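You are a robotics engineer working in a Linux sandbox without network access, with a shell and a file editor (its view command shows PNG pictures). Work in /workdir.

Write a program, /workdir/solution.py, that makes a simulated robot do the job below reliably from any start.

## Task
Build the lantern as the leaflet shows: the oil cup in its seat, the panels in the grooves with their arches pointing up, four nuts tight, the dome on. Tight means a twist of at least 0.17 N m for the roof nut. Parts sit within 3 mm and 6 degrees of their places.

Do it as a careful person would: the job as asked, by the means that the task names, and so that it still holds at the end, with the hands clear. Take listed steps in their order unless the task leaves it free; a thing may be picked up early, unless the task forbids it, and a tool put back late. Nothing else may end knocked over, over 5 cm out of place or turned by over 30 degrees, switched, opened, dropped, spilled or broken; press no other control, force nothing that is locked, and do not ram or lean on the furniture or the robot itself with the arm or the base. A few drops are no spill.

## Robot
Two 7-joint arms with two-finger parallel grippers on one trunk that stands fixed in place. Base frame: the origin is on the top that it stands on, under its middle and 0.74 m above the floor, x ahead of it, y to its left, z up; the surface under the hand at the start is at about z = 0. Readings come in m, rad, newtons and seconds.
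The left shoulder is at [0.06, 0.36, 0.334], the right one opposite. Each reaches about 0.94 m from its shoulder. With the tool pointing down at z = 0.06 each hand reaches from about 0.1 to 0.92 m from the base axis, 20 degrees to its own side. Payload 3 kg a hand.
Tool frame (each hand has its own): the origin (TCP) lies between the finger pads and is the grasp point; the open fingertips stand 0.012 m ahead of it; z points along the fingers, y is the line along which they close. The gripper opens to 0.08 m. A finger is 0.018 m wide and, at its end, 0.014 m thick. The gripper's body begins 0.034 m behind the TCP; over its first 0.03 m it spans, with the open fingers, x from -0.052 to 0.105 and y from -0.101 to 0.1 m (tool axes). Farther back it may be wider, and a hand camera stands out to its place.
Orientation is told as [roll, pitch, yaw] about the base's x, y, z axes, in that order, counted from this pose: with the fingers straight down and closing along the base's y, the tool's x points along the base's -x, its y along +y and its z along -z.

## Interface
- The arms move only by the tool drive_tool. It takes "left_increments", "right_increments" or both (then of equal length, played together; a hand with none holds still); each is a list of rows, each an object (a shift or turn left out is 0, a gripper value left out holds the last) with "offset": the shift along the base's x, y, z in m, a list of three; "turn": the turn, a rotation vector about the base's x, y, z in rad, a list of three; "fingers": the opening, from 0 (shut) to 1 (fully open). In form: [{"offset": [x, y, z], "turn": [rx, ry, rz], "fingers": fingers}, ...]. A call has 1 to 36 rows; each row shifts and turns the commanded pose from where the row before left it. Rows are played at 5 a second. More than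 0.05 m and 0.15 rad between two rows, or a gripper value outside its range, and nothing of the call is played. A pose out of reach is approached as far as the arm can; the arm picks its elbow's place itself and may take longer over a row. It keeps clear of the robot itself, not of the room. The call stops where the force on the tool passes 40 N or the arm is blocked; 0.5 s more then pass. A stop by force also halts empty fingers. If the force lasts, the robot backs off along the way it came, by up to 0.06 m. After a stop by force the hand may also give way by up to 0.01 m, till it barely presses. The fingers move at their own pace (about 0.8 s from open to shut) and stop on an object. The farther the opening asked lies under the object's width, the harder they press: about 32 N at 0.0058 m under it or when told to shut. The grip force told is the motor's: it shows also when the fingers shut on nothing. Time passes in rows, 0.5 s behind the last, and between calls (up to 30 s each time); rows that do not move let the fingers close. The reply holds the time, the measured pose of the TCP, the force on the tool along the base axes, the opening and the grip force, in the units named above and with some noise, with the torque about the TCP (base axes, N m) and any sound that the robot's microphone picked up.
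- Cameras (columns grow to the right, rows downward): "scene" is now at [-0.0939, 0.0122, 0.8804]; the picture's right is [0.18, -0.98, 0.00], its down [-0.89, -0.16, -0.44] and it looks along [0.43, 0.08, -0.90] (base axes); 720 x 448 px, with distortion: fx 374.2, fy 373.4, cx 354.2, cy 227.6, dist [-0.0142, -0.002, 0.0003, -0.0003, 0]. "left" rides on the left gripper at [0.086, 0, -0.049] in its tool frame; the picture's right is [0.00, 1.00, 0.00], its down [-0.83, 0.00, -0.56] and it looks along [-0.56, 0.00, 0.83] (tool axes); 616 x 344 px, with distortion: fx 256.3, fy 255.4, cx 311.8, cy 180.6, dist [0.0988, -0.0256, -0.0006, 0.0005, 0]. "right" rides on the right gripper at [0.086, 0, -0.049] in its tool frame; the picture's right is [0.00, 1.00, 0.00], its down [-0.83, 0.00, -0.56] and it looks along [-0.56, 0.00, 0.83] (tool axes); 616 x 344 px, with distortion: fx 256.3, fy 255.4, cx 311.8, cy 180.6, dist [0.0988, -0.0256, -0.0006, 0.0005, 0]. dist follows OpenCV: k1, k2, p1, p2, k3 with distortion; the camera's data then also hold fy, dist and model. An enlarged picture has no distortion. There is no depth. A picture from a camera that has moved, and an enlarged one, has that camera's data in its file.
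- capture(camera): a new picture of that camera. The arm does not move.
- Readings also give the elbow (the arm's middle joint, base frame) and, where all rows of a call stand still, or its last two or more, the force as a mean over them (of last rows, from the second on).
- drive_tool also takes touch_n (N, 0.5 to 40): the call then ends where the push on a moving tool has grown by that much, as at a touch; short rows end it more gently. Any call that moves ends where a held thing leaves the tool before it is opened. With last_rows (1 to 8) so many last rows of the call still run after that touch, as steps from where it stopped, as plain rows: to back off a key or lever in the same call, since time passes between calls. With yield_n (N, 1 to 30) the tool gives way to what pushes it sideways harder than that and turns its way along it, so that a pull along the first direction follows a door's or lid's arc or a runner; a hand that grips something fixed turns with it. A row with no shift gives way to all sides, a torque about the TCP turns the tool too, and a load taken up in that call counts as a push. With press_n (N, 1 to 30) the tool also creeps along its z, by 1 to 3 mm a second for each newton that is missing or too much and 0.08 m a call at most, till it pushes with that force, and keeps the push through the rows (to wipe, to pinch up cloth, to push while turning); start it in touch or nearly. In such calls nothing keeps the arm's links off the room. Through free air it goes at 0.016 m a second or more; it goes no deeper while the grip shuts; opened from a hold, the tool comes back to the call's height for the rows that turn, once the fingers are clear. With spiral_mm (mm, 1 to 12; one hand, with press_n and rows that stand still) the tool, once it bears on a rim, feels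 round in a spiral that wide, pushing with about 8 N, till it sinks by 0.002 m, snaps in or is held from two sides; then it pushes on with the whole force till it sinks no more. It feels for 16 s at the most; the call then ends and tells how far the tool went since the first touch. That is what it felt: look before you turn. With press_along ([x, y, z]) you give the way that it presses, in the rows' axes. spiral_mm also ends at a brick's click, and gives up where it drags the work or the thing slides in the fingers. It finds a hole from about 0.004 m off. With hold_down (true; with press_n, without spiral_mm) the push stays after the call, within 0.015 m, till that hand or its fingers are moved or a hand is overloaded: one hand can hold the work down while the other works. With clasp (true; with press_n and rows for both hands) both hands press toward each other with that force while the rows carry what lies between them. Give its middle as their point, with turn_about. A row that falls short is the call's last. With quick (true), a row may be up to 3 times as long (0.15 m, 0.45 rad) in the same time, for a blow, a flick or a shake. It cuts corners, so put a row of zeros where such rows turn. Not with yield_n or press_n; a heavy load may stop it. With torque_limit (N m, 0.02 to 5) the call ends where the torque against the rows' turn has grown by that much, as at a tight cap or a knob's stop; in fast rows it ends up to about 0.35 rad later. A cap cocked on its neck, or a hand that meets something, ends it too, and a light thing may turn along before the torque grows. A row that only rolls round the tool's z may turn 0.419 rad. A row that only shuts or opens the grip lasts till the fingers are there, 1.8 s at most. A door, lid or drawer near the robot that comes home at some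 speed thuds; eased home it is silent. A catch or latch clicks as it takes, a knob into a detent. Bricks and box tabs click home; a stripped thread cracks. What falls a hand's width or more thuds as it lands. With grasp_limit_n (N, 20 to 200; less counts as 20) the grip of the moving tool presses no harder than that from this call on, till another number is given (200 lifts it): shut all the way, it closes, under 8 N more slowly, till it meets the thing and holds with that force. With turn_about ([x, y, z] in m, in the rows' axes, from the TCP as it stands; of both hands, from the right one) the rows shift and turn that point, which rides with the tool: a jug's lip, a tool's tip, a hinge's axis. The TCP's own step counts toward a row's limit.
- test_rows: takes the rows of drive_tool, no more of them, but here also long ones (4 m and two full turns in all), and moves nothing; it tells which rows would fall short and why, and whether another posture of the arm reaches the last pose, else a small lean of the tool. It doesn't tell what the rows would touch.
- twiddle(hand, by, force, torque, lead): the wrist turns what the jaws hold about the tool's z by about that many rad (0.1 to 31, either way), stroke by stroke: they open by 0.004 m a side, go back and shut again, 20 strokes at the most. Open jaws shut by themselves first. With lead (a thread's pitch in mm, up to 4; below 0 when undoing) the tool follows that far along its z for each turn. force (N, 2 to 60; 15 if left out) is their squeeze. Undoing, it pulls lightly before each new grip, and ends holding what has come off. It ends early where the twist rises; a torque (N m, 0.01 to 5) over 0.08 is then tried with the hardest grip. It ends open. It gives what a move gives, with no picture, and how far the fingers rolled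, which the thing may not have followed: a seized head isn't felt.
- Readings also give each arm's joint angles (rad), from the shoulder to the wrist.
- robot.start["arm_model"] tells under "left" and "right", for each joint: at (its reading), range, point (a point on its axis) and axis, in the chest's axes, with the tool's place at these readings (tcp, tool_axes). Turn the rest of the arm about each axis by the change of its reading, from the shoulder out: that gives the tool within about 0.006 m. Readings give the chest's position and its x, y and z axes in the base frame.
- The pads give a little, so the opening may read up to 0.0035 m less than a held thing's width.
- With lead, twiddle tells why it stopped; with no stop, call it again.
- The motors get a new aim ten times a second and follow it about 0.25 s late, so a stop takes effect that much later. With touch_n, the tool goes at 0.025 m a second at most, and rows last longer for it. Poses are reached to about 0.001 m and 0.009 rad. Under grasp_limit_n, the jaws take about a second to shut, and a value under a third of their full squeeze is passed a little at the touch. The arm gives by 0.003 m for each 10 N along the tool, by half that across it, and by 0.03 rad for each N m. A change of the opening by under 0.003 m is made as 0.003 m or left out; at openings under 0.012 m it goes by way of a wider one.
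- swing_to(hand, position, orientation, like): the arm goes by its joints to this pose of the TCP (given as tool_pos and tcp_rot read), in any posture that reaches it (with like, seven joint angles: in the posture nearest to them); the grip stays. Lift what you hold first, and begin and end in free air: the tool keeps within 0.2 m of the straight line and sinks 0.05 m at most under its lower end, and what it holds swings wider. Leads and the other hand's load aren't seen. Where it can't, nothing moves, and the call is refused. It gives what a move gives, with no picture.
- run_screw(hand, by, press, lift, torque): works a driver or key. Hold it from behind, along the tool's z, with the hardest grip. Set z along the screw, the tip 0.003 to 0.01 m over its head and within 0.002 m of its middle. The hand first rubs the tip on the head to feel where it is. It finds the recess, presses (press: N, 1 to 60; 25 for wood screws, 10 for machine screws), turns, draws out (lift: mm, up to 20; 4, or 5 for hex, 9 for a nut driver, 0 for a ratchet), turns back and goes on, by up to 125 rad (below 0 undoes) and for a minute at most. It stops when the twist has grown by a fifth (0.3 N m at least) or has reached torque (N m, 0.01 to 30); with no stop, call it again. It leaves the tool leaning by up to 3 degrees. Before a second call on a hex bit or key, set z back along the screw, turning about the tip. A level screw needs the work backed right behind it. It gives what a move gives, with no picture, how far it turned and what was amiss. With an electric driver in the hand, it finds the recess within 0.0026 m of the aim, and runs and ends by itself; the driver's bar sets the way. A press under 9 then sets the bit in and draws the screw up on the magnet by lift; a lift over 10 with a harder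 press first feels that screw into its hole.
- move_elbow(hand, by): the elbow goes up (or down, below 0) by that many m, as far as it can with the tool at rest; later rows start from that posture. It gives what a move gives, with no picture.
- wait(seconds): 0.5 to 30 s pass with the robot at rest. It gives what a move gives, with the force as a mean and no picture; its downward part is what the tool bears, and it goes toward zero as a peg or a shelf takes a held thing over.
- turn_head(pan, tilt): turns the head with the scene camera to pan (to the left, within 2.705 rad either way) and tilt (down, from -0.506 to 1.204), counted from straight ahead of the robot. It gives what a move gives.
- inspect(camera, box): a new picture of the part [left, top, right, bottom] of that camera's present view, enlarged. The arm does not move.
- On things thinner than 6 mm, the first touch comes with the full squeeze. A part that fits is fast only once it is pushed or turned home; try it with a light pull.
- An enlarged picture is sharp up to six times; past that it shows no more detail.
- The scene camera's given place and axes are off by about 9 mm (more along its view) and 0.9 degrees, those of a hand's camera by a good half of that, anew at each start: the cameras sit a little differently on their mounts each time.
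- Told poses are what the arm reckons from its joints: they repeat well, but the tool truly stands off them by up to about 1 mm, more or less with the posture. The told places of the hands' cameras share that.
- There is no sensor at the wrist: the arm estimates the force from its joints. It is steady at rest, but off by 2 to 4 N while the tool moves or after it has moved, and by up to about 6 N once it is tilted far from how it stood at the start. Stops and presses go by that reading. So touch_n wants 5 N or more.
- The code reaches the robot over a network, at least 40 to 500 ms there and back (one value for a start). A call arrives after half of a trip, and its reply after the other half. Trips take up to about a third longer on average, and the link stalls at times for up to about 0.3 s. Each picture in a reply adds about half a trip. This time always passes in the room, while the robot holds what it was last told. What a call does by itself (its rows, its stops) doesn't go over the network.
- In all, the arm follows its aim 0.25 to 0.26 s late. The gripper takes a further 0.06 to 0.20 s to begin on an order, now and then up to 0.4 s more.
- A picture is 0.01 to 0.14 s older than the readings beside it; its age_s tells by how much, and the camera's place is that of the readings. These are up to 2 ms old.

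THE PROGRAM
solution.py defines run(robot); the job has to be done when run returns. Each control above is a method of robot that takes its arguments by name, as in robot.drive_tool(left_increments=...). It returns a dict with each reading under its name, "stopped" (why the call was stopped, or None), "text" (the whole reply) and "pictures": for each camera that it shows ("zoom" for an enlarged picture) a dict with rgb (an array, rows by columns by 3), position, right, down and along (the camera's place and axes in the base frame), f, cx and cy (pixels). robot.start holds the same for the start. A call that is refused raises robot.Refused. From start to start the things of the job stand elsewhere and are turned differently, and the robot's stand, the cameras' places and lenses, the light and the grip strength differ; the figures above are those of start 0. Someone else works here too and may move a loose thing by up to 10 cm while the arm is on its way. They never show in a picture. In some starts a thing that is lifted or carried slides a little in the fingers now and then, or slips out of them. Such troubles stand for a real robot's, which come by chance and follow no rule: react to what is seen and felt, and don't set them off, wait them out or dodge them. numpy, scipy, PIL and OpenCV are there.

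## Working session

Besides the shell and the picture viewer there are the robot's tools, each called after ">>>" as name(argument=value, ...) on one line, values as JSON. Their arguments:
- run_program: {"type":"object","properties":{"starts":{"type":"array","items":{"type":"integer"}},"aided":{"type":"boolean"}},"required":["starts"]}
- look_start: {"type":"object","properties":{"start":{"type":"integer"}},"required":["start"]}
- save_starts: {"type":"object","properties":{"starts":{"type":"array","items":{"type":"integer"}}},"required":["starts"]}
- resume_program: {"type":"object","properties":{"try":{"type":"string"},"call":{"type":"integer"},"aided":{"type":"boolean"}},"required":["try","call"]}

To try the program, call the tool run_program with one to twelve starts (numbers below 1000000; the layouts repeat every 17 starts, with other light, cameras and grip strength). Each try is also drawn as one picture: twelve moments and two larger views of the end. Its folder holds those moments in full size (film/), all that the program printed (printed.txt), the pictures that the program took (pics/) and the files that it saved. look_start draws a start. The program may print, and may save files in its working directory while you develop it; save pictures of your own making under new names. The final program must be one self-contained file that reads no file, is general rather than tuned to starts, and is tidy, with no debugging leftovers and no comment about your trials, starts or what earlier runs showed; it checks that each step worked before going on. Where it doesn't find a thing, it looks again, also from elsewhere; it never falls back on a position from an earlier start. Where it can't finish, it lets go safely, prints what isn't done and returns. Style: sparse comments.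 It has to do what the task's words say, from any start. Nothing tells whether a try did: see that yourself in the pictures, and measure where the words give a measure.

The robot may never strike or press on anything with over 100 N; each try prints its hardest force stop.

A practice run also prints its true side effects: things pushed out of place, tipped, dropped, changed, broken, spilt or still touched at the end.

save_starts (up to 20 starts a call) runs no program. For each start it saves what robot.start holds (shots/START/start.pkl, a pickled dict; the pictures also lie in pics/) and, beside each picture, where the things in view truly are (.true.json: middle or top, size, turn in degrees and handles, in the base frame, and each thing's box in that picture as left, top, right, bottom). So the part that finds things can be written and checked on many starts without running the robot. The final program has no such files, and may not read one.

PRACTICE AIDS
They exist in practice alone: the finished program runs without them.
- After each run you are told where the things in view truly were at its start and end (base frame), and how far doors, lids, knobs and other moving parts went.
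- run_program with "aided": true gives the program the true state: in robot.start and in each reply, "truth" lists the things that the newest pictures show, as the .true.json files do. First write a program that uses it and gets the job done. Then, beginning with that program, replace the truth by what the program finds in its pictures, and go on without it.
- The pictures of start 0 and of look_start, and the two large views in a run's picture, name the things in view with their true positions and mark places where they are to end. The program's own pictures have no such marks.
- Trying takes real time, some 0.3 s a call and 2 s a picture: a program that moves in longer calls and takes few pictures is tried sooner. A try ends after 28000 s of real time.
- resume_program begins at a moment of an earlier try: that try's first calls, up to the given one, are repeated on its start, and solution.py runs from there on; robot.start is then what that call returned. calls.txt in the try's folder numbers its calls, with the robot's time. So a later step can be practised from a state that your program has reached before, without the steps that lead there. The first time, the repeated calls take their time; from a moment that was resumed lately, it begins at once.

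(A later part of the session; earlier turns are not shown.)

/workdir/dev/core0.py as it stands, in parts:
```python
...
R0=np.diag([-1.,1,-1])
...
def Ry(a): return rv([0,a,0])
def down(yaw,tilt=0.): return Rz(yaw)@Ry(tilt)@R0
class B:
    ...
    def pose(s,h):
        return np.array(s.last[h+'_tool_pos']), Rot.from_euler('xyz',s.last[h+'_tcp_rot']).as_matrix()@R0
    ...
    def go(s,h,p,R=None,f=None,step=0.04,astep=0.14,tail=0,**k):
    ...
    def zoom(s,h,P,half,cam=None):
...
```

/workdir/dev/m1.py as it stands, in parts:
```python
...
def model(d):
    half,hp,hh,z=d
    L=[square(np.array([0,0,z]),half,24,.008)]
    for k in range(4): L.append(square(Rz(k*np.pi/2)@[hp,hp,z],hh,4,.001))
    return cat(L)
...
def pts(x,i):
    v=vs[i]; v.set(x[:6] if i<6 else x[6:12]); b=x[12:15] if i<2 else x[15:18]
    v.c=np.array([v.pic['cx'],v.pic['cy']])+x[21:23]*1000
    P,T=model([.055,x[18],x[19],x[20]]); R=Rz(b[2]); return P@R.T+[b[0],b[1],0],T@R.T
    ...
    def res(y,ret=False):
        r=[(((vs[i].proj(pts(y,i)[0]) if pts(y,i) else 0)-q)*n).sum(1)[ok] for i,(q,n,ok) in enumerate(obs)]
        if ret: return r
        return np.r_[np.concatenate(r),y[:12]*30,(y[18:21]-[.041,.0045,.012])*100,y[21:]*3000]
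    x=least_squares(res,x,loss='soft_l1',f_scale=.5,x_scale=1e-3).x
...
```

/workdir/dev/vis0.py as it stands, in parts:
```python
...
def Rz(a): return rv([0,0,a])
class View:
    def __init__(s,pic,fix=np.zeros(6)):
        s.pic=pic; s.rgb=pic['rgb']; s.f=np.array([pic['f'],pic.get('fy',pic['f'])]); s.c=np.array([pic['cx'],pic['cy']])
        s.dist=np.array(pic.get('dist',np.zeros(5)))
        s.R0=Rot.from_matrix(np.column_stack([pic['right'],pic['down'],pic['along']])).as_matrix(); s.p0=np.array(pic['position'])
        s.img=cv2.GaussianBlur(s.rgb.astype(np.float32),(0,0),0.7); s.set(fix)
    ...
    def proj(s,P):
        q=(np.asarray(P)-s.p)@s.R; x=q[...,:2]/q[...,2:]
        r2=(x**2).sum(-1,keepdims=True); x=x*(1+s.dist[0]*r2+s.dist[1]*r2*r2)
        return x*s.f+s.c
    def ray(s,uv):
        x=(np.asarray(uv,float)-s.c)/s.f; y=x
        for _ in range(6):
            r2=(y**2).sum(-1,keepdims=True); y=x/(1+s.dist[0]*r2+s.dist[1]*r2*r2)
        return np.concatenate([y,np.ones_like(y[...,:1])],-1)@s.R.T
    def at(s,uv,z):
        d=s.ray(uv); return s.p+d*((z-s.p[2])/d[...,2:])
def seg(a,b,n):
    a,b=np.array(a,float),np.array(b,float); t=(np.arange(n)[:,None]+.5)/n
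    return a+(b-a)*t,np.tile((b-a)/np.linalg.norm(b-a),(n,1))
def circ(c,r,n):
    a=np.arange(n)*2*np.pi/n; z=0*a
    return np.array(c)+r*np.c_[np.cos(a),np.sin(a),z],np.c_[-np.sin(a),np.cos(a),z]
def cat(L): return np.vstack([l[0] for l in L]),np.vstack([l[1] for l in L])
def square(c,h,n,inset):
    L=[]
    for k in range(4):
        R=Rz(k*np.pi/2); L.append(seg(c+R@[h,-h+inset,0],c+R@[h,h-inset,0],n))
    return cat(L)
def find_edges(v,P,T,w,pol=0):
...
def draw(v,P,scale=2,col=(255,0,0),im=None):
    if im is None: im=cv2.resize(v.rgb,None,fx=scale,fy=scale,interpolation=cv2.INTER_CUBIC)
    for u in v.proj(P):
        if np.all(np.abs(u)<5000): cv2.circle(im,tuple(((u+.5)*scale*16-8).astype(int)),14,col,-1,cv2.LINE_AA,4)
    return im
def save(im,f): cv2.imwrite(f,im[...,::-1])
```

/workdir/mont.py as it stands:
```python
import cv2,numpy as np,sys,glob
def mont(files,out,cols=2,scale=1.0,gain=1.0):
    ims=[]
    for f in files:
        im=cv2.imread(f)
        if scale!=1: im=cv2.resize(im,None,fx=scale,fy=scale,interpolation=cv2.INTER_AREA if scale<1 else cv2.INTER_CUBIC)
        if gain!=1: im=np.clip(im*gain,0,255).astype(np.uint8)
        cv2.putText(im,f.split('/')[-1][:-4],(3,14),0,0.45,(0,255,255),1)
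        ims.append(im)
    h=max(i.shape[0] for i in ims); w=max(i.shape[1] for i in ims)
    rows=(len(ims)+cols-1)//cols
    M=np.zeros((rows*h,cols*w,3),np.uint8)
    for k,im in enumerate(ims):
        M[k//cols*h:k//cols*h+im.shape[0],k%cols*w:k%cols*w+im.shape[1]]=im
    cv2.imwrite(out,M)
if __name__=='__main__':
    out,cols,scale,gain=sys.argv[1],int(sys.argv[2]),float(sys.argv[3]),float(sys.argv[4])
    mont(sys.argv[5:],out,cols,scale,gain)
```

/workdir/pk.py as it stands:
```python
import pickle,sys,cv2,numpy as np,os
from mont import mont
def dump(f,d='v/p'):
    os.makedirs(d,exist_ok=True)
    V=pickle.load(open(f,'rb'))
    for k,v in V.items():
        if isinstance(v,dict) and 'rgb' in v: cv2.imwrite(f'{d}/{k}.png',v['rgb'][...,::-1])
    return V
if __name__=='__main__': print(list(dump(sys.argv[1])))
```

View /workdir/v/a.png

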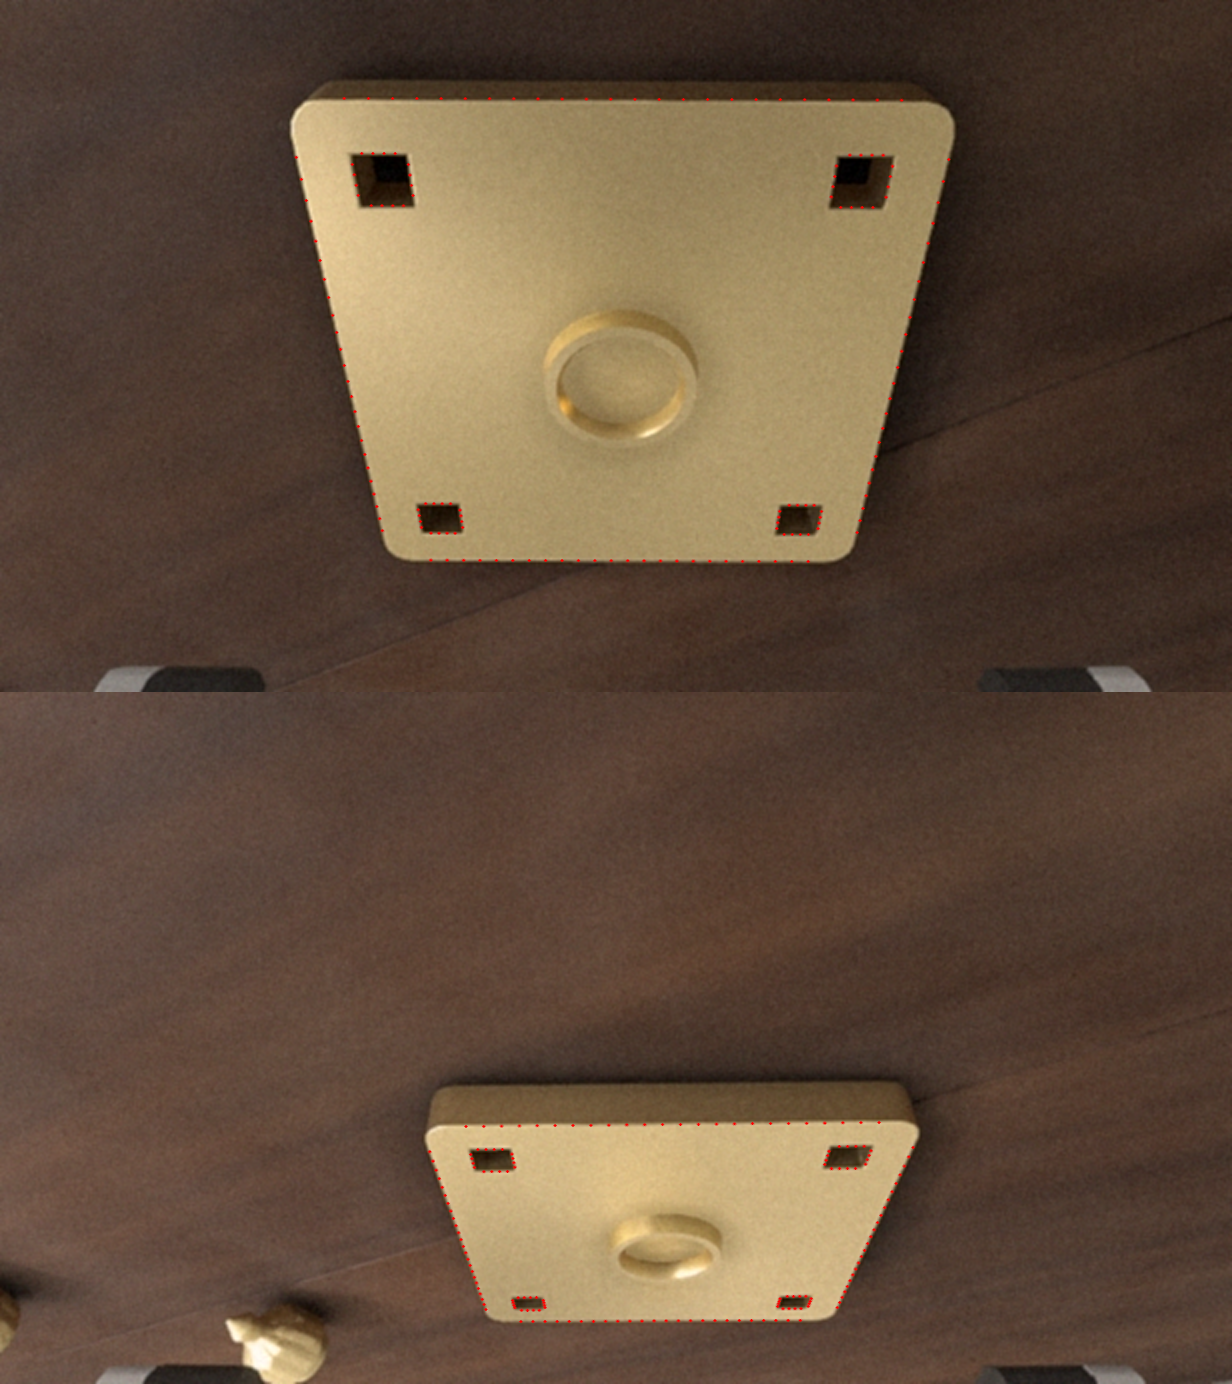

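```bash
cd /workdir/dev; sed -i "s/s.c=np.array(\[pic\['cx'\],pic\['cy'\]\])/s.c=np.array([pic['cx'],pic['cy']])-.5/" vis0.py
sed -e "s/v.c=np.array(\[v.pic\['cx'\],v.pic\['cy'\]\])+x\[21:23\]\*1000/v.f=np.ones(2)*v.pic['f']*(1+x[21 if i<6 else 22])/; s/y\[21:\]\*3000/y[21:]*3/" m1.py > m1b.py; python3 m1b.py | tail -3
cat > m2.py <<'EOF'
from vis0 import *
np.set_printoptions(precision=3,suppress=True,linewidth=150)
V=pickle.load(open('../runs/004_start2/views.pkl','rb')); X=np.load('fix2.npy')
def vw(n):
    v=View(V[n],X[:6] if n[0]=='L' else X[6:12]); v.f=v.f*(1+X[21 if n[0]=='L' else 22]); return v
def fit(vs,model,x,ws=(10,6,4,3,2),prior=None):
    x=np.array(x,float); x0=x.copy()
    for w in ws:
        obs=[find_edges(v,*model(x,v),w) for v in vs]
        res=lambda y: np.concatenate([((v.proj(model(y,v)[0])-q)*n).sum(1)[ok] for v,(q,n,ok) in zip(vs,obs)]+[(y-x0)*100])
        r=least_squares(res,x,loss='soft_l1',f_scale=.5,x_scale=1e-3); x=r.x
    print(x*1000,np.median(np.abs(r.fun)))
    return x
if __name__=='__main__':
    def post(x,v):
        h,g,d=x[4],x[5],x[6]
        pts=[(-h,-h),(h,-h),(h,-g),(h-d,-g),(h-d,g),(h,g),(h,h),(g,h),(g,h-d),(-g,h-d),(-g,h),(-h,h)]
        L=[seg([*pts[i],0],[*pts[(i+1)%12],0],8 if i in(0,11) else 3) for i in range(12) if i!=8]
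        L.append(circ([0,0,x[7]],x[8],16))
        P,T=cat(L); R=Rz(x[3]); return P@R.T+x[:3],T@R.T
    vs=[vw(f'Lpost{i}') for i in range(4)]
    x=fit(vs,post,[.215,.12,.106,np.radians(-87),.007,.00175,.0035,.015,.002],(14,12,10,6,4,3))
    ims=[draw(v,post(x,v)[0],1) for v in vs]
    def roof(x,v):
        L=[square(np.zeros(3),.055,20,.008)]+[circ(Rz(k*np.pi/2)@[x[4],x[4],0],x[5],12) for k in range(4)]
        L+=[circ([0,0,x[6]],x[7],30),circ([0,0,x[6]],x[8],30)]
        P,T=cat(L); R=Rz(x[3]); return P@R.T+x[:3],T@R.T
    vs=[vw(f'Rroof{i}') for i in range(2)]
    x=fit(vs,roof,[.147,-.131,.004,np.radians(147),.041,.0038,.014,.023,.025],(6,4,3,2,2))
    ims+=[draw(v,roof(x,v)[0],1) for v in vs]
    def cup(x,v):
        P,T=cat([circ([0,0,0],x[3],40),circ([0,0,0],x[4],40)]); return P+x[:3],T
    vs=[vw(f'Rcup{i}') for i in range(2)]
    x=fit(vs,cup,[.232,.004,.022,.02,.0178],(12,8,6,4,3))
    P=np.vstack([cup(x,0)[0],circ([x[0],x[1],0.0005],.011,30)[0],circ([x[0],x[1],.008],.02,40)[0]])
    ims+=[draw(v,P,1) for v in vs]
    save(np.vstack([np.hstack(ims[i:i+2]) for i in (0,2,4,6)]),'../v/a.png')
    # nut profile
    v=vw('Rnut0')
    for uv in [(160,145),(166,74),(165,218),(188,74),(205,46),(212,252),(312,45),(315,250),(368,112),(368,183),(398,110),(398,189),(452,149)]:
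        p=v.at(np.array(uv),.0125); print(uv,(Rz(np.radians(-148))@(p-[.375,-.227,0]))[:2]*1000)
    # hand side
    v=View(V['hand_side'],X[6:12]); p,R=V['hand_side']['lpose']
    for nm,uv,y in [('tip',(257,41),0),('block lo far',(137,188),-.017),('block lo near',(146,169),.017),('block hi',(137,266),-.017),('block in',(178,188),-.017),('cam lo',(459,183),.01),('cam out',(500,240),-.012),('cam in',(417,207),0),('cam hi',(456,269),-.012)]:
        d=v.ray(np.array(uv)); q=v.p+d*((p[1]+y-v.p[1])/d[1]); print(nm,R.T@(q-p)*1000)
    v=View(V['hand_back'],X[6:12]); p,R=V['hand_back']['lpose']
    for uv in [(274,46),(238,46),(238,92),(274,92),(212,137),(210,161),(246,161),(246,130),(86,148),(55,185),(548,185),(331,46)]:
        d=v.ray(np.array(uv)); q=v.p+d*((p[1]-.009-v.p[1])/d[1]); print(uv,R.T@(q-p)*1000)
EOF
python3 m2.py
```

```text
2 [   -0.109    -3.133     8.316     2.319    -3.64      1.556    -0.16      1.131     7.044    -9.985     8.361    -5.524   369.851    20.838
 -2097.662   439.651    -6.061 -2076.32     41.012     4.747    12.633    -2.955     2.541]
[(np.float64(0.23), 160), (np.float64(0.27), 160), (np.float64(0.32), 105), (np.float64(0.16), 160), (np.float64(0.35), 87), (np.float64(0.34), 128), (np.float64(0.4), 127), (np.float64(0.29), 135), (np.float64(0.23), 96), (np.float64(0.27), 125)]
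[  214.9     119.875   109.096 -1521.656     6.943     1.749     3.682    12.186     2.015] 0.5628604821605898
[ 146.723 -131.817    2.717 2562.591   41.071    3.85    12.405   24.033   24.033] 0.27257148141648146
[231.998   2.774  25.7    19.95   17.683] 0.2137372908474823
(160, 145) [-17.292   1.799]
(166, 74) [-16.378  10.168]
(165, 218) [-16.92   -7.028]
(188, 74) [-13.811  10.171]
(205, 46) [-11.769  13.417]
(212, 252) [-11.36  -11.221]
(312, 45) [ 0.675 13.549]
(315, 250) [  1.067 -10.977]
(368, 112) [7.282 5.734]
(368, 183) [ 7.376 -2.762]
(398, 110) [10.814  5.973]
(398, 189) [10.97  -3.489]
(452, 149) [17.303  1.338]
tip [-0.811 -0.038 16.131]
block lo far [-51.931 -17.271 -45.983]
block lo near [-53.096  16.724 -47.208]
block hi [-52.664 -17.205 -81.658]
block in [-34.26  -17.148 -45.851]
cam lo [ 93.872  10.76  -50.869]
cam out [107.821 -11.104 -70.367]
cam in [ 72.73    0.629 -59.361]
cam hi [ 89.008 -11.208 -84.167]
(274, 46) [  9.003 -11.922  12.034]
(238, 46) [  8.977 -26.28   11.95 ]
(238, 92) [  8.939 -26.431  -6.732]
(274, 92) [  8.965 -11.928  -6.649]
(212, 137) [  8.882 -37.16  -25.438]
(210, 161) [  8.86  -38.117 -35.54 ]
(246, 161) [  8.887 -23.392 -35.458]
(246, 130) [  8.913 -23.309 -22.435]
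(86, 148) [  8.78  -88.592 -30.339]
(55, 185) [   8.724 -101.973  -46.096]
(548, 185) [  9.092 100.832 -44.983]
(331, 46) [ 9.044 10.816 12.166]
```

View /workdir/v/a.png

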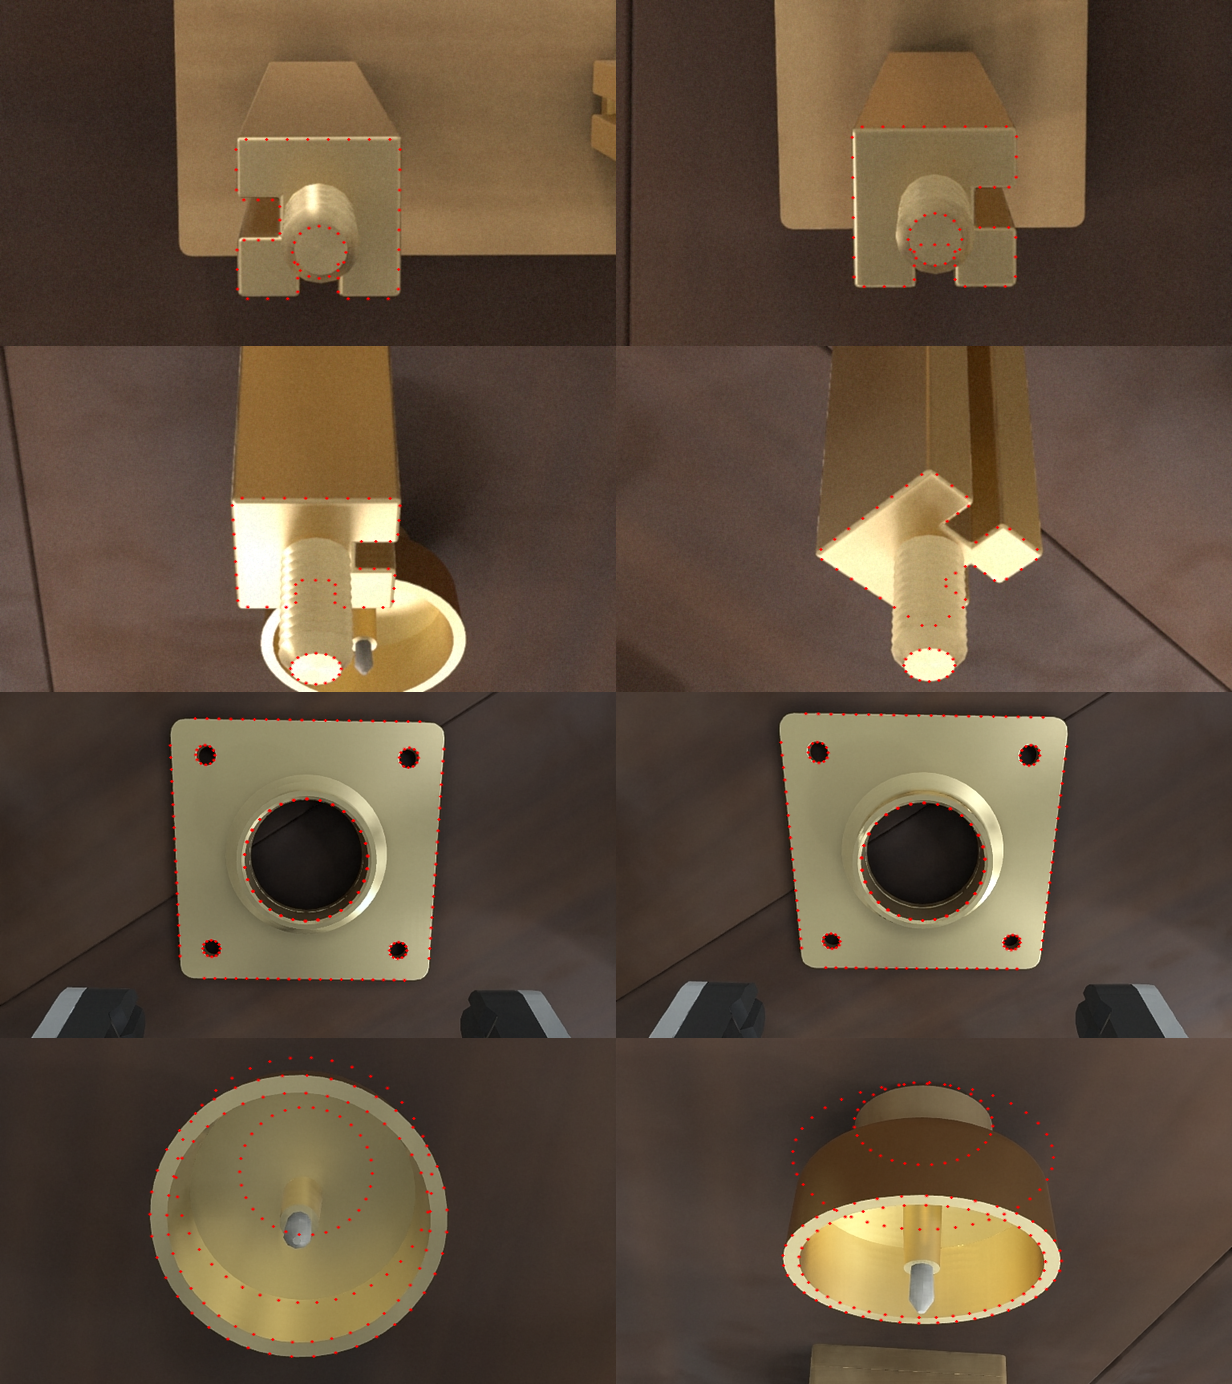

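```bash
cd /workdir; cat > dev/e3.py <<'EOF'
import pickle
np.set_printoptions(precision=2,suppress=True,linewidth=150)
def run(robot):
    b=B(robot); out={}
    def z(name,h,P,half):
        r=b.zoom(h,P,half); out[name]=dict(r['pictures']['zoom'],pose=b.pose(h)); return r
    def err(h,p,R):
        q,S=b.pose(h); return np.r_[(q-p)*1000,Rot.from_matrix(S@R.T).as_rotvec()*1000]
    def st(tag,h='left'):
        r=b.last; print(tag,r['t'],r[h+'_tool_pos'],r[h+'_tcp_rot'],'F',r[h+'_contact_force'],'T',r[h+'_wrist_torque'],'o',r[h+'_opening'],r[h+'_grasp_force'],r['stopped'],{k:v for k,v in r.items() if k not in robot.start and 'joints allow' not in k and k in b.cur})
    oc=b.call
    def call(n,**k):
        r=oc(n,**k); b.cur=r; return r
    b.call=call
    def fine(h,p,R,n=2,pr=False):
        for i in range(n):
            b.go(h,p,R)
            if pr: print(err(h,p,R))
    b.go('right',[0.40,-0.38,0.36])
    p=np.array([.35,.15,.2]); R=down(-.5)
    fine('left',p,R,5,True)
    print('rest');
    for i in range(2): b.call('drive_tool',left_increments=[{}]); print(err('left',p,R))
    print('steps')
    for i in range(5): b.call('drive_tool',left_increments=[{'offset':[.0002,0,0]}]); print(err('left',p,R))
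    for i in range(5): b.call('drive_tool',left_increments=[{'offset':[0,-.0002,0]}]); print(err('left',p,R))
    p=np.array([.3,.25,.25]); R=down(.5)
    fine('left',p,R,4,True)
    R=down(np.radians(3)); p=np.array([.2149,.1199,.097])
    b.go('left',p+[0,0,.06],R,f=.35); fine('left',p+[0,0,.04],R); b.go('left',p,R,step=.02); fine('left',p,R,2,True); st('at post')
    b.call('drive_tool',left_increments=[{'fingers':0}]); st('grip')
    b.go('left',p+[0,0,.14],R,step=.025); st('lifted')
    robot.capture(camera='left')
    z('held0','left',p+[0,0,.14-.08],.014)
    z('held1','left',p+[0,0,.14-.03],.045)
    R2=down(np.radians(-30))
    b.go('left',[.37,.021,.24],R2); b.go('left',[.37,.021,.14],R2)
    b.go('right',[0.37,-0.17,0.10],Rz(np.pi/2)@Ry(-.8)@R0)
    z('side','right',[.37,.021,.056],.012)
    b.go('right',[0.40,-0.30,0.25],down(0))
    b.go('left',[.37,.021,.125],R2)
    r=robot.capture(camera='left'); t=[t for t in r['truth'] if t['name']=='lantern base'][0]; print(t)
    c=np.array([.36985,.02084,0]) if abs(t['centre'][0]-.37)<.003 else np.array([.43965,-.0061,0])
    a=np.radians(-120.2 if c[0]<.4 else -119.0)
    hole=c+Rz(a)@[.041,.041,0]; R2=down(a+np.pi/2); print(hole)
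    p=hole+[0,0,.0125+.091+.005]
    b.go('left',p+[0,0,.02],R2); fine('left',p,R2,3,True); st('above')
    z('ins0','left',hole+[0,0,.015],.016)
    b.call('drive_tool',left_increments=[{'offset':[0,0,-.004]}]*6,touch_n=6); st('touch')
    z('ins1','left',hole+[0,0,.015],.016)
    b.call('drive_tool',left_increments=[{}]*8,press_n=12,spiral_mm=2); st('spiral')
    r=z('ins2','left',hole+[0,0,.015],.016)
    b.call('drive_tool',left_increments=[{'fingers':.35}]); st('open')
    b.go('left',p+[0,0,.04],R2,step=.02)
    r=robot.capture(camera='left'); print([t for t in r['truth'] if t['name'] in('lantern base','grooved post')])
    pickle.dump(out,open('views.pkl','wb'))
EOF
cat dev/core0.py dev/e3.py > solution.py
```

```text
(no output)
```

>>> run_program(starts=[2], aided=true)

```text
start 2: the program ran to its end; ended at 68 s after 52 calls; force stops 0; side effects: none; picture: runs/005_start2/film.png
truly, at the start (base frame, m): lantern base middle [0.37, 0.021, 0.009], turned -120.0 degrees; oil cup middle [0.232, 0.004, 0.013], turned -139.0 degrees; lantern roof middle [0.147, -0.131, 0.009], turned 147.0 degrees; grooved post middle [0.207, 0.276, 0.064], turned -87.0 degrees; pierced panel middle [0.399, 0.226, 0.052], turned -101.0 degrees; grooved post middle [0.21, 0.224, 0.064], turned -87.0 degrees; pierced panel middle [0.438, 0.219, 0.052], turned -101.0 degrees; grooved post middle [0.213, 0.172, 0.064], turned -87.0 degrees; pierced panel middle [0.478, 0.211, 0.052], turned -101.0 degrees; grooved post middle [0.215, 0.12, 0.064], turned -87.0 degrees; pierced panel middle [0.517, 0.203, 0.052], turned -101.0 degrees; lantern dome middle [0.261, -0.355, 0.039], turned 115.0 degrees; roof nut middle [0.439, -0.155, 0.012], turned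 -175.0 degrees; roof nut middle [0.375, -0.227, 0.012], turned 148.0 degrees; roof nut middle [0.25, -0.445, 0.012], turned -139.0 degrees; roof nut middle [0.259, -0.171, 0.012], turned -44.0 degrees
truly, at the end (base frame, m): lantern base middle [0.37, 0.021, 0.009], turned -120.0 degrees; oil cup middle [0.232, 0.004, 0.013], turned -139.0 degrees; lantern roof middle [0.147, -0.131, 0.009], turned 147.0 degrees; grooved post middle [0.21, 0.224, 0.064], turned -87.0 degrees; grooved post middle [0.213, 0.172, 0.064], turned -87.0 degrees; grooved post middle [0.384, -0.035, 0.06], turned -121.0 degrees; lantern dome middle [0.261, -0.355, 0.039], turned 115.0 degrees; roof nut middle [0.439, -0.155, 0.012], turned -175.0 degrees; roof nut middle [0.375, -0.227, 0.012], turned 148.0 degrees; roof nut middle [0.25, -0.445, 0.012], turned -139.0 degrees; roof nut middle [0.259, -0.171, 0.012], turned -44.0 degrees; lantern leaflet middle [0.569, -0.471, 0.133], turned -85.0 degrees; panel rack middle [0.456, 0.215, 0.011], turned -101.0 degrees; post rack middle [0.211, 0.198, 0.008], turned -87.0 degrees
   0.1  -0.16  3.   -0.36]
at post 27.7 [0.2156, 0.1198, 0.0971] [0.0, 0.003, 0.052] F [1.1, 1.0, -0.5] T [-0.07, 0.08, 0.08] o 0.0275 0.2 None {}
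grip 28.7 [0.2155, 0.1198, 0.097] [0.0, 0.003, 0.052] F [1.0, 1.1, -0.4] T [-0.05, 0.07, 0.07] o 0.0139 41.2 None {'left_mean force': [1.03, 1.01, -0.43], 'right_mean force': [0.13, 0.23, -0.55]}
lifted 30.7 [0.214, 0.1198, 0.2366] [-0.002, -0.005, 0.052] F [-0.4, -0.2, -3.7] T [0.16, -0.07, 0.17] o 0.0139 41.0 None {}
{'name': 'lantern base', 'centre': [0.37, 0.021, 0.009], 'size': [0.11, 0.11, 0.018], 'yaw': -120.0, 'tilt': 0, 'foot_top_z': [0.0, 0.018]}
[ 0.38 -0.04  0.  ]
[ 0.44  0.82 -0.1   2.74  0.72 -1.91]
[-0.76  0.42  0.3  -6.04  3.53 -3.91]
[-0.16 -0.08  0.    1.83 -6.83  7.1 ]
above 46.3 [0.3845, -0.0353, 0.1085] [0.005, -0.005, -0.52] F [0.5, 1.4, -2.1] T [-0.13, -0.05, 0.04] o 0.0139 41.1 None {}
touch 48.1 [0.3847, -0.0355, 0.0931] [0.005, -0.005, -0.522] F [0.0, 0.7, 0.2] T [0.24, 0.07, 0.12] o 0.0139 40.8 stopped in row 6 (left hand): the force on the tool changed by as much as was asked; the commanded pose now lies on the row's line, as far along as the tool got {'stopped in row 6 (left hand)': "the force on the tool changed by as much as was asked; the commanded pose now lies on the row's line, as far along as the tool got"}
spiral 65.4 [0.3842, -0.035, 0.093] [0.002, -0.018, -0.537] F [4.0, -1.9, 5.0] T [0.03, -0.2, 0.11] o 0.0139 40.3 None {'left_mean force': [-0.55, 0.46, 5.44], 'right_mean force': [0.04, -1.31, -0.57], 'the left tool went since the first touch': [-0.0007, 0.0005, -0.0001]}
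open 66.9 [0.3842, -0.035, 0.093] [0.002, -0.018, -0.537] F [0.5, 0.5, -1.0] T [0.12, 0.18, 0.15] o 0.0278 0.1 None {'left_mean force': [0.5, 0.44, -0.83], 'right_mean force': [0.08, -1.3, -0.6]}
[{'name': 'lantern base', 'centre': [0.37, 0.021, 0.009], 'size': [0.11, 0.11, 0.018], 'yaw': -120.0, 'tilt': 0, 'foot_top_z': [0.0, 0.018]}, {'name': 'grooved post', 'centre': [0.207, 0.276, 0.064], 'size': [0.014, 0.014, 0.115], 'yaw': -87.0, 'tilt': 0, 'foot_top_z': [0.006, 0.121]}, {'name': 'grooved post', 'centre': [0.21, 0.224, 0.064], 'size': [0.014, 0.014, 0.115], 'yaw': -87.0, 'tilt': 0, 'foot_top_z': [0.006, 0.121]}, {'name': 'grooved post', 'centre': [0.213, 0.172, 0.064], 'size': [0.014, 0.014, 0.115], 'yaw': -87.0, 'tilt': 0, 'foot_top_z': [0.006, 0.121]}, {'name': 'grooved post', 'centre': [0.384, -0.035, 0.06], 'size': [0.014, 0.014, 0.115], 'yaw': -121.0, 'tilt': 0, 'foot_top_z': [0.002, 0.117]}]
```

```bash
cd /workdir; head -28 runs/005_start2/printed.txt | cut -c1-150; python3 pk.py runs/005_start2/views.pkl; python3 mont.py v/a.png 2 1 1 $(ls runs/005_start2/pics/*left.png | sed -n '2p;4p') v/p/held* v/p/side.png v/p/ins*
```

```text
[-0.1  -0.7   0.4   1.67 -3.2  -3.  ]
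[ 0.6   0.6  -0.8  -2.72 -0.79 -3.  ]
[ 0.1  -0.3   0.5   0.7   7.58  6.01]
[-0.9  -0.1   0.4  -1.84 -1.27 -3.  ]
[ 0.6   0.7  -0.6  -1.84 -1.27 -3.  ]
rest
[ 0.5   0.7  -0.6  -1.84 -1.27 -3.  ]
[ 0.5   0.7  -0.6  -1.84 -1.27 -3.  ]
steps
[ 0.5   0.7  -0.6  -1.84 -1.27 -3.  ]
[ 1.4   0.4  -0.6  -1.84 -1.27 -3.  ]
[ 1.4   0.3  -0.6  -1.84 -1.27 -3.  ]
[ 1.4   0.3  -0.6  -1.84 -1.27 -3.  ]
[ 1.4   0.3  -0.6  -1.84 -1.27 -3.  ]
[ 1.4   0.3  -0.6  -1.84 -1.27 -3.  ]
[ 1.4   0.3  -0.6  -1.84 -1.27 -3.  ]
[ 1.1  -0.6  -0.7  -0.96 -1.75 -3.  ]
[ 1.1  -0.5  -0.7  -1.84 -1.27 -3.  ]
[ 1.1  -0.5  -0.7  -1.84 -1.27 -3.  ]
[ 0.4   0.5   0.4  -0.96  1.75  6.  ]
[ 0.3  -0.6  -0.6   0.79  2.72  3.  ]
[-0.4   0.8   0.1   0.79  2.72  3.  ]
[ 0.   -0.4   0.1  -0.25 -5.83 -6.01]
[-0.4   0.2   0.   -0.16  3.   -0.36]
[ 0.7  -0.1   0.1  -0.16  3.   -0.36]
at post 27.7 [0.2156, 0.1198, 0.0971] [0.0, 0.003, 0.052] F [1.1, 1.0, -0.5] T [-0.07, 0.08, 0.08] o 0.0275 0.2 None {}
grip 28.7 [0.2155, 0.1198, 0.097] [0.0, 0.003, 0.052] F [1.0, 1.1, -0.4] T [-0.05, 0.07, 0.07] o 0.0139 41.2 None {'left_mean force': [1.03, 1.01, -0.
lifted 30.7 [0.214, 0.1198, 0.2366] [-0.002, -0.005, 0.052] F [-0.4, -0.2, -3.7] T [0.16, -0.07, 0.17] o 0.0139 41.0 None {}
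['held0', 'held1', 'side', 'ins0', 'ins1', 'ins2']
```

View /workdir/v/a.png

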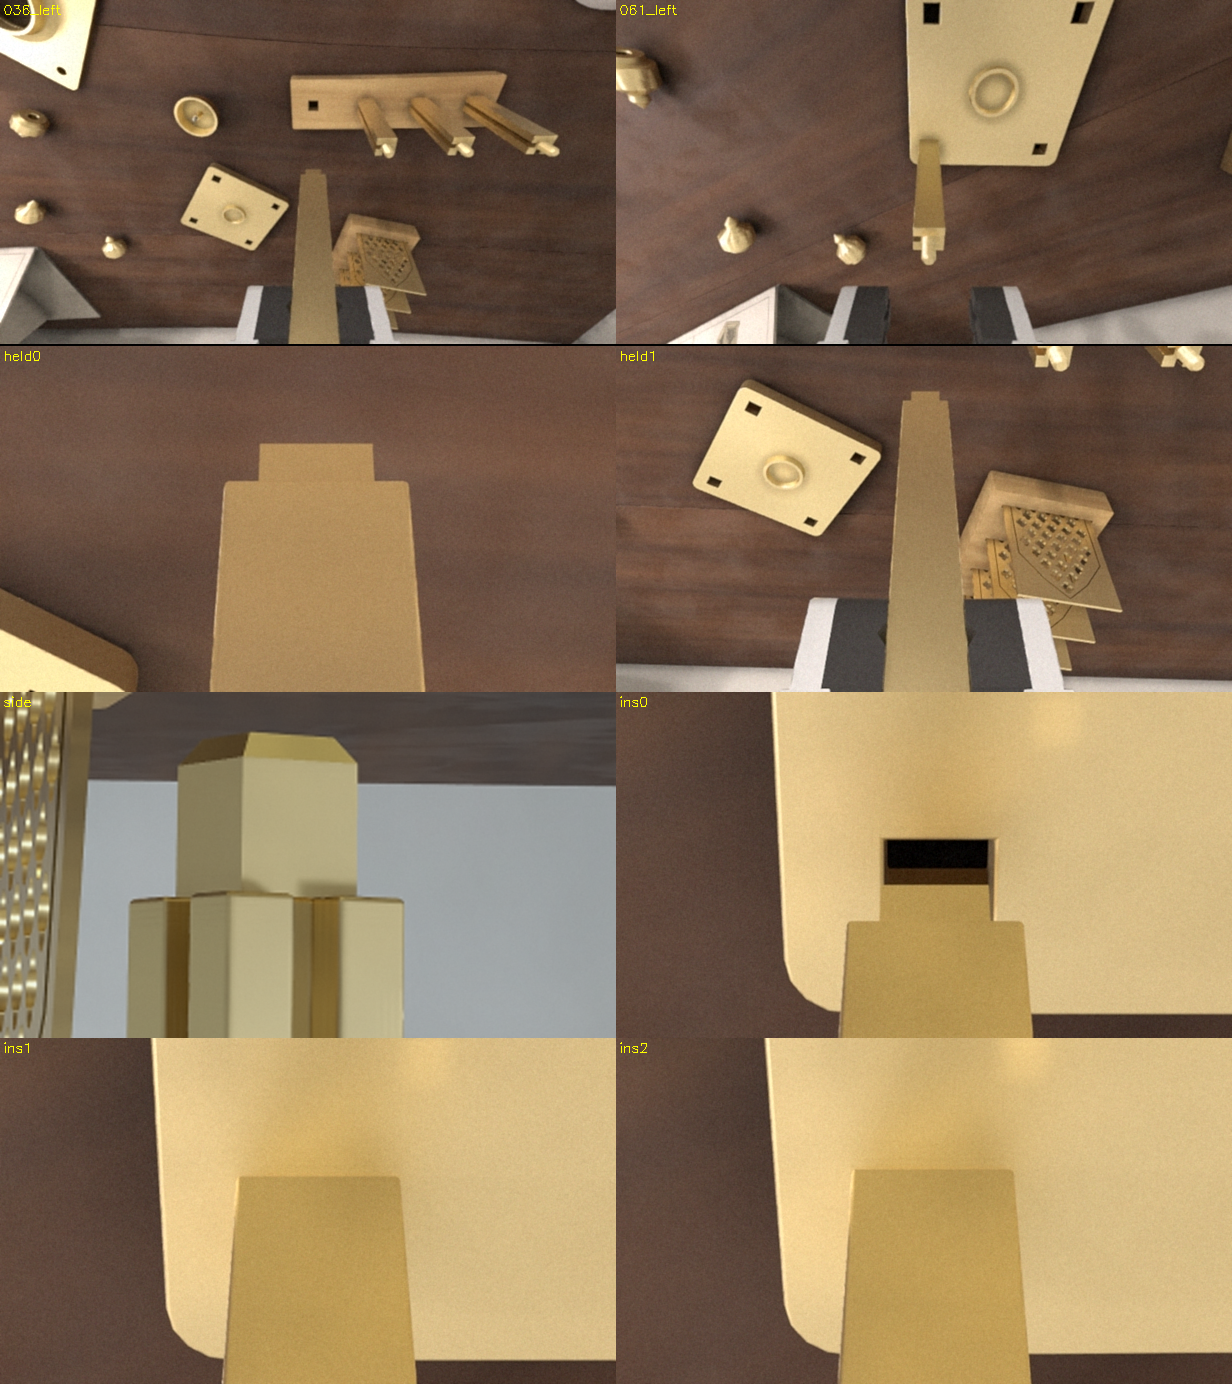

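```bash
cd /workdir/dev; cat > o1.py <<'EOF'
from vis0 import *
import json
ims=[]
s=0.004
xs=np.arange(.9,-.1,-s); ys=np.arange(1.0,-.85,-s)
G=np.stack([*np.meshgrid(xs,ys,indexing='ij'),np.zeros((len(xs),len(ys)))],-1)
for i in [0,1,3,5,6,7,8,9,13,14,15,16]:
    st=pickle.load(open(f'../shots/{i}/start.pkl','rb'))
    v=View(st['pictures']['scene']); uv=v.proj(G).astype(np.float32)
    im=cv2.remap(v.rgb,uv[...,0],uv[...,1],cv2.INTER_LINEAR); im=np.clip(im*1.4,0,255).astype(np.uint8)
    for x in np.arange(0,.91,.1): cv2.line(im,(0,int((.9-x)/s)),(8 if round(x*10)%5 else 30,int((.9-x)/s)),(255,255,0))
    for y in np.arange(-.8,1.01,.1): cv2.line(im,(int((1-y)/s),0),(int((1-y)/s),8 if round(y*10)%5 else 20),(255,255,0))
    cv2.putText(im,str(i),(35,40),0,.7,(0,255,0),2); ims.append(im)
save(np.vstack([np.hstack(ims[j*3:j*3+3]) for j in range(4)]),'../v/a.png')
EOF
python3 o1.py
```

```text
(no output)
```

View /workdir/v/a.png

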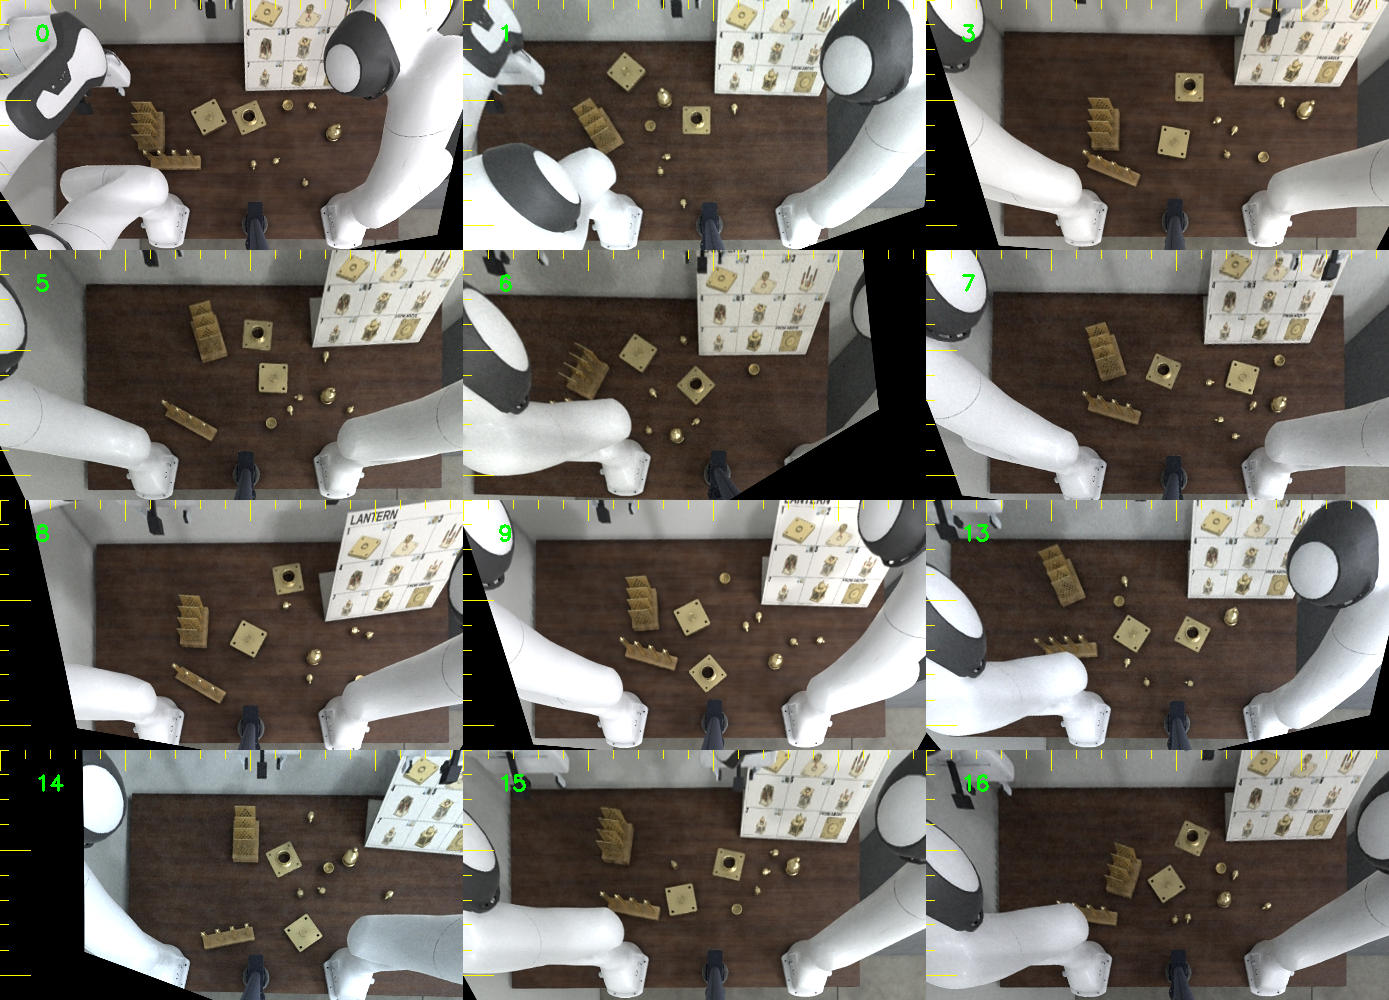

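```bash
cd /workdir; cat > dev/e4.py <<'EOF'
import pickle
def run(robot):
    b=B(robot); out={}; truth={}
    def keep(n,r,c):
        out[n]=dict(r['pictures'][c],truth=r['truth'])
    for h,s in(('left',1),('right',-1)):
        p,R=b.pose(h); b.go(h,[p[0],p[1],.36]); r=b.go(h,[.42,s*.36,.36],down(0))
    print(r['left_joint angles'],r['right_joint angles'],r['left_elbow'])
    robot.turn_head(pan=0.,tilt=1.1)
    keep('scene',robot.capture(camera='scene'),'scene')
    for i,box in enumerate([[90,70,380,250],[340,70,630,250],[60,200,380,399],[340,200,660,399]]):
        keep(f'tile{i}',robot.inspect(camera='scene',box=box),'zoom')
    for h in('left','right'): keep(h+'0',robot.capture(camera=h),h)
    r=b.go('left',[.36,.30,.30],down(np.pi/2)); print(r['left_joint angles'],r['left_elbow'])
    keep('left1',robot.capture(camera='left'),'left')
    r=b.go('right',[.36,-.30,.30],down(-np.pi/2)); keep('right1',robot.capture(camera='right'),'right')
    b.go('left',[.42,.2,.30],down(0)); b.go('left',[.42,.2,.3],down(-np.pi/2)); r=b.go('left',[.36,.2,.3],down(-2.8)); print(r['left_joint angles'],r['left_elbow'])
    keep('left2',robot.capture(camera='left'),'left')
    robot.turn_head(pan=1.2,tilt=1.15); keep('side',robot.capture(camera='scene'),'scene')
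    pickle.dump(out,open('views.pkl','wb'))
EOF
cat dev/core0.py dev/e4.py > solution.py
```

```text
(no output)
```

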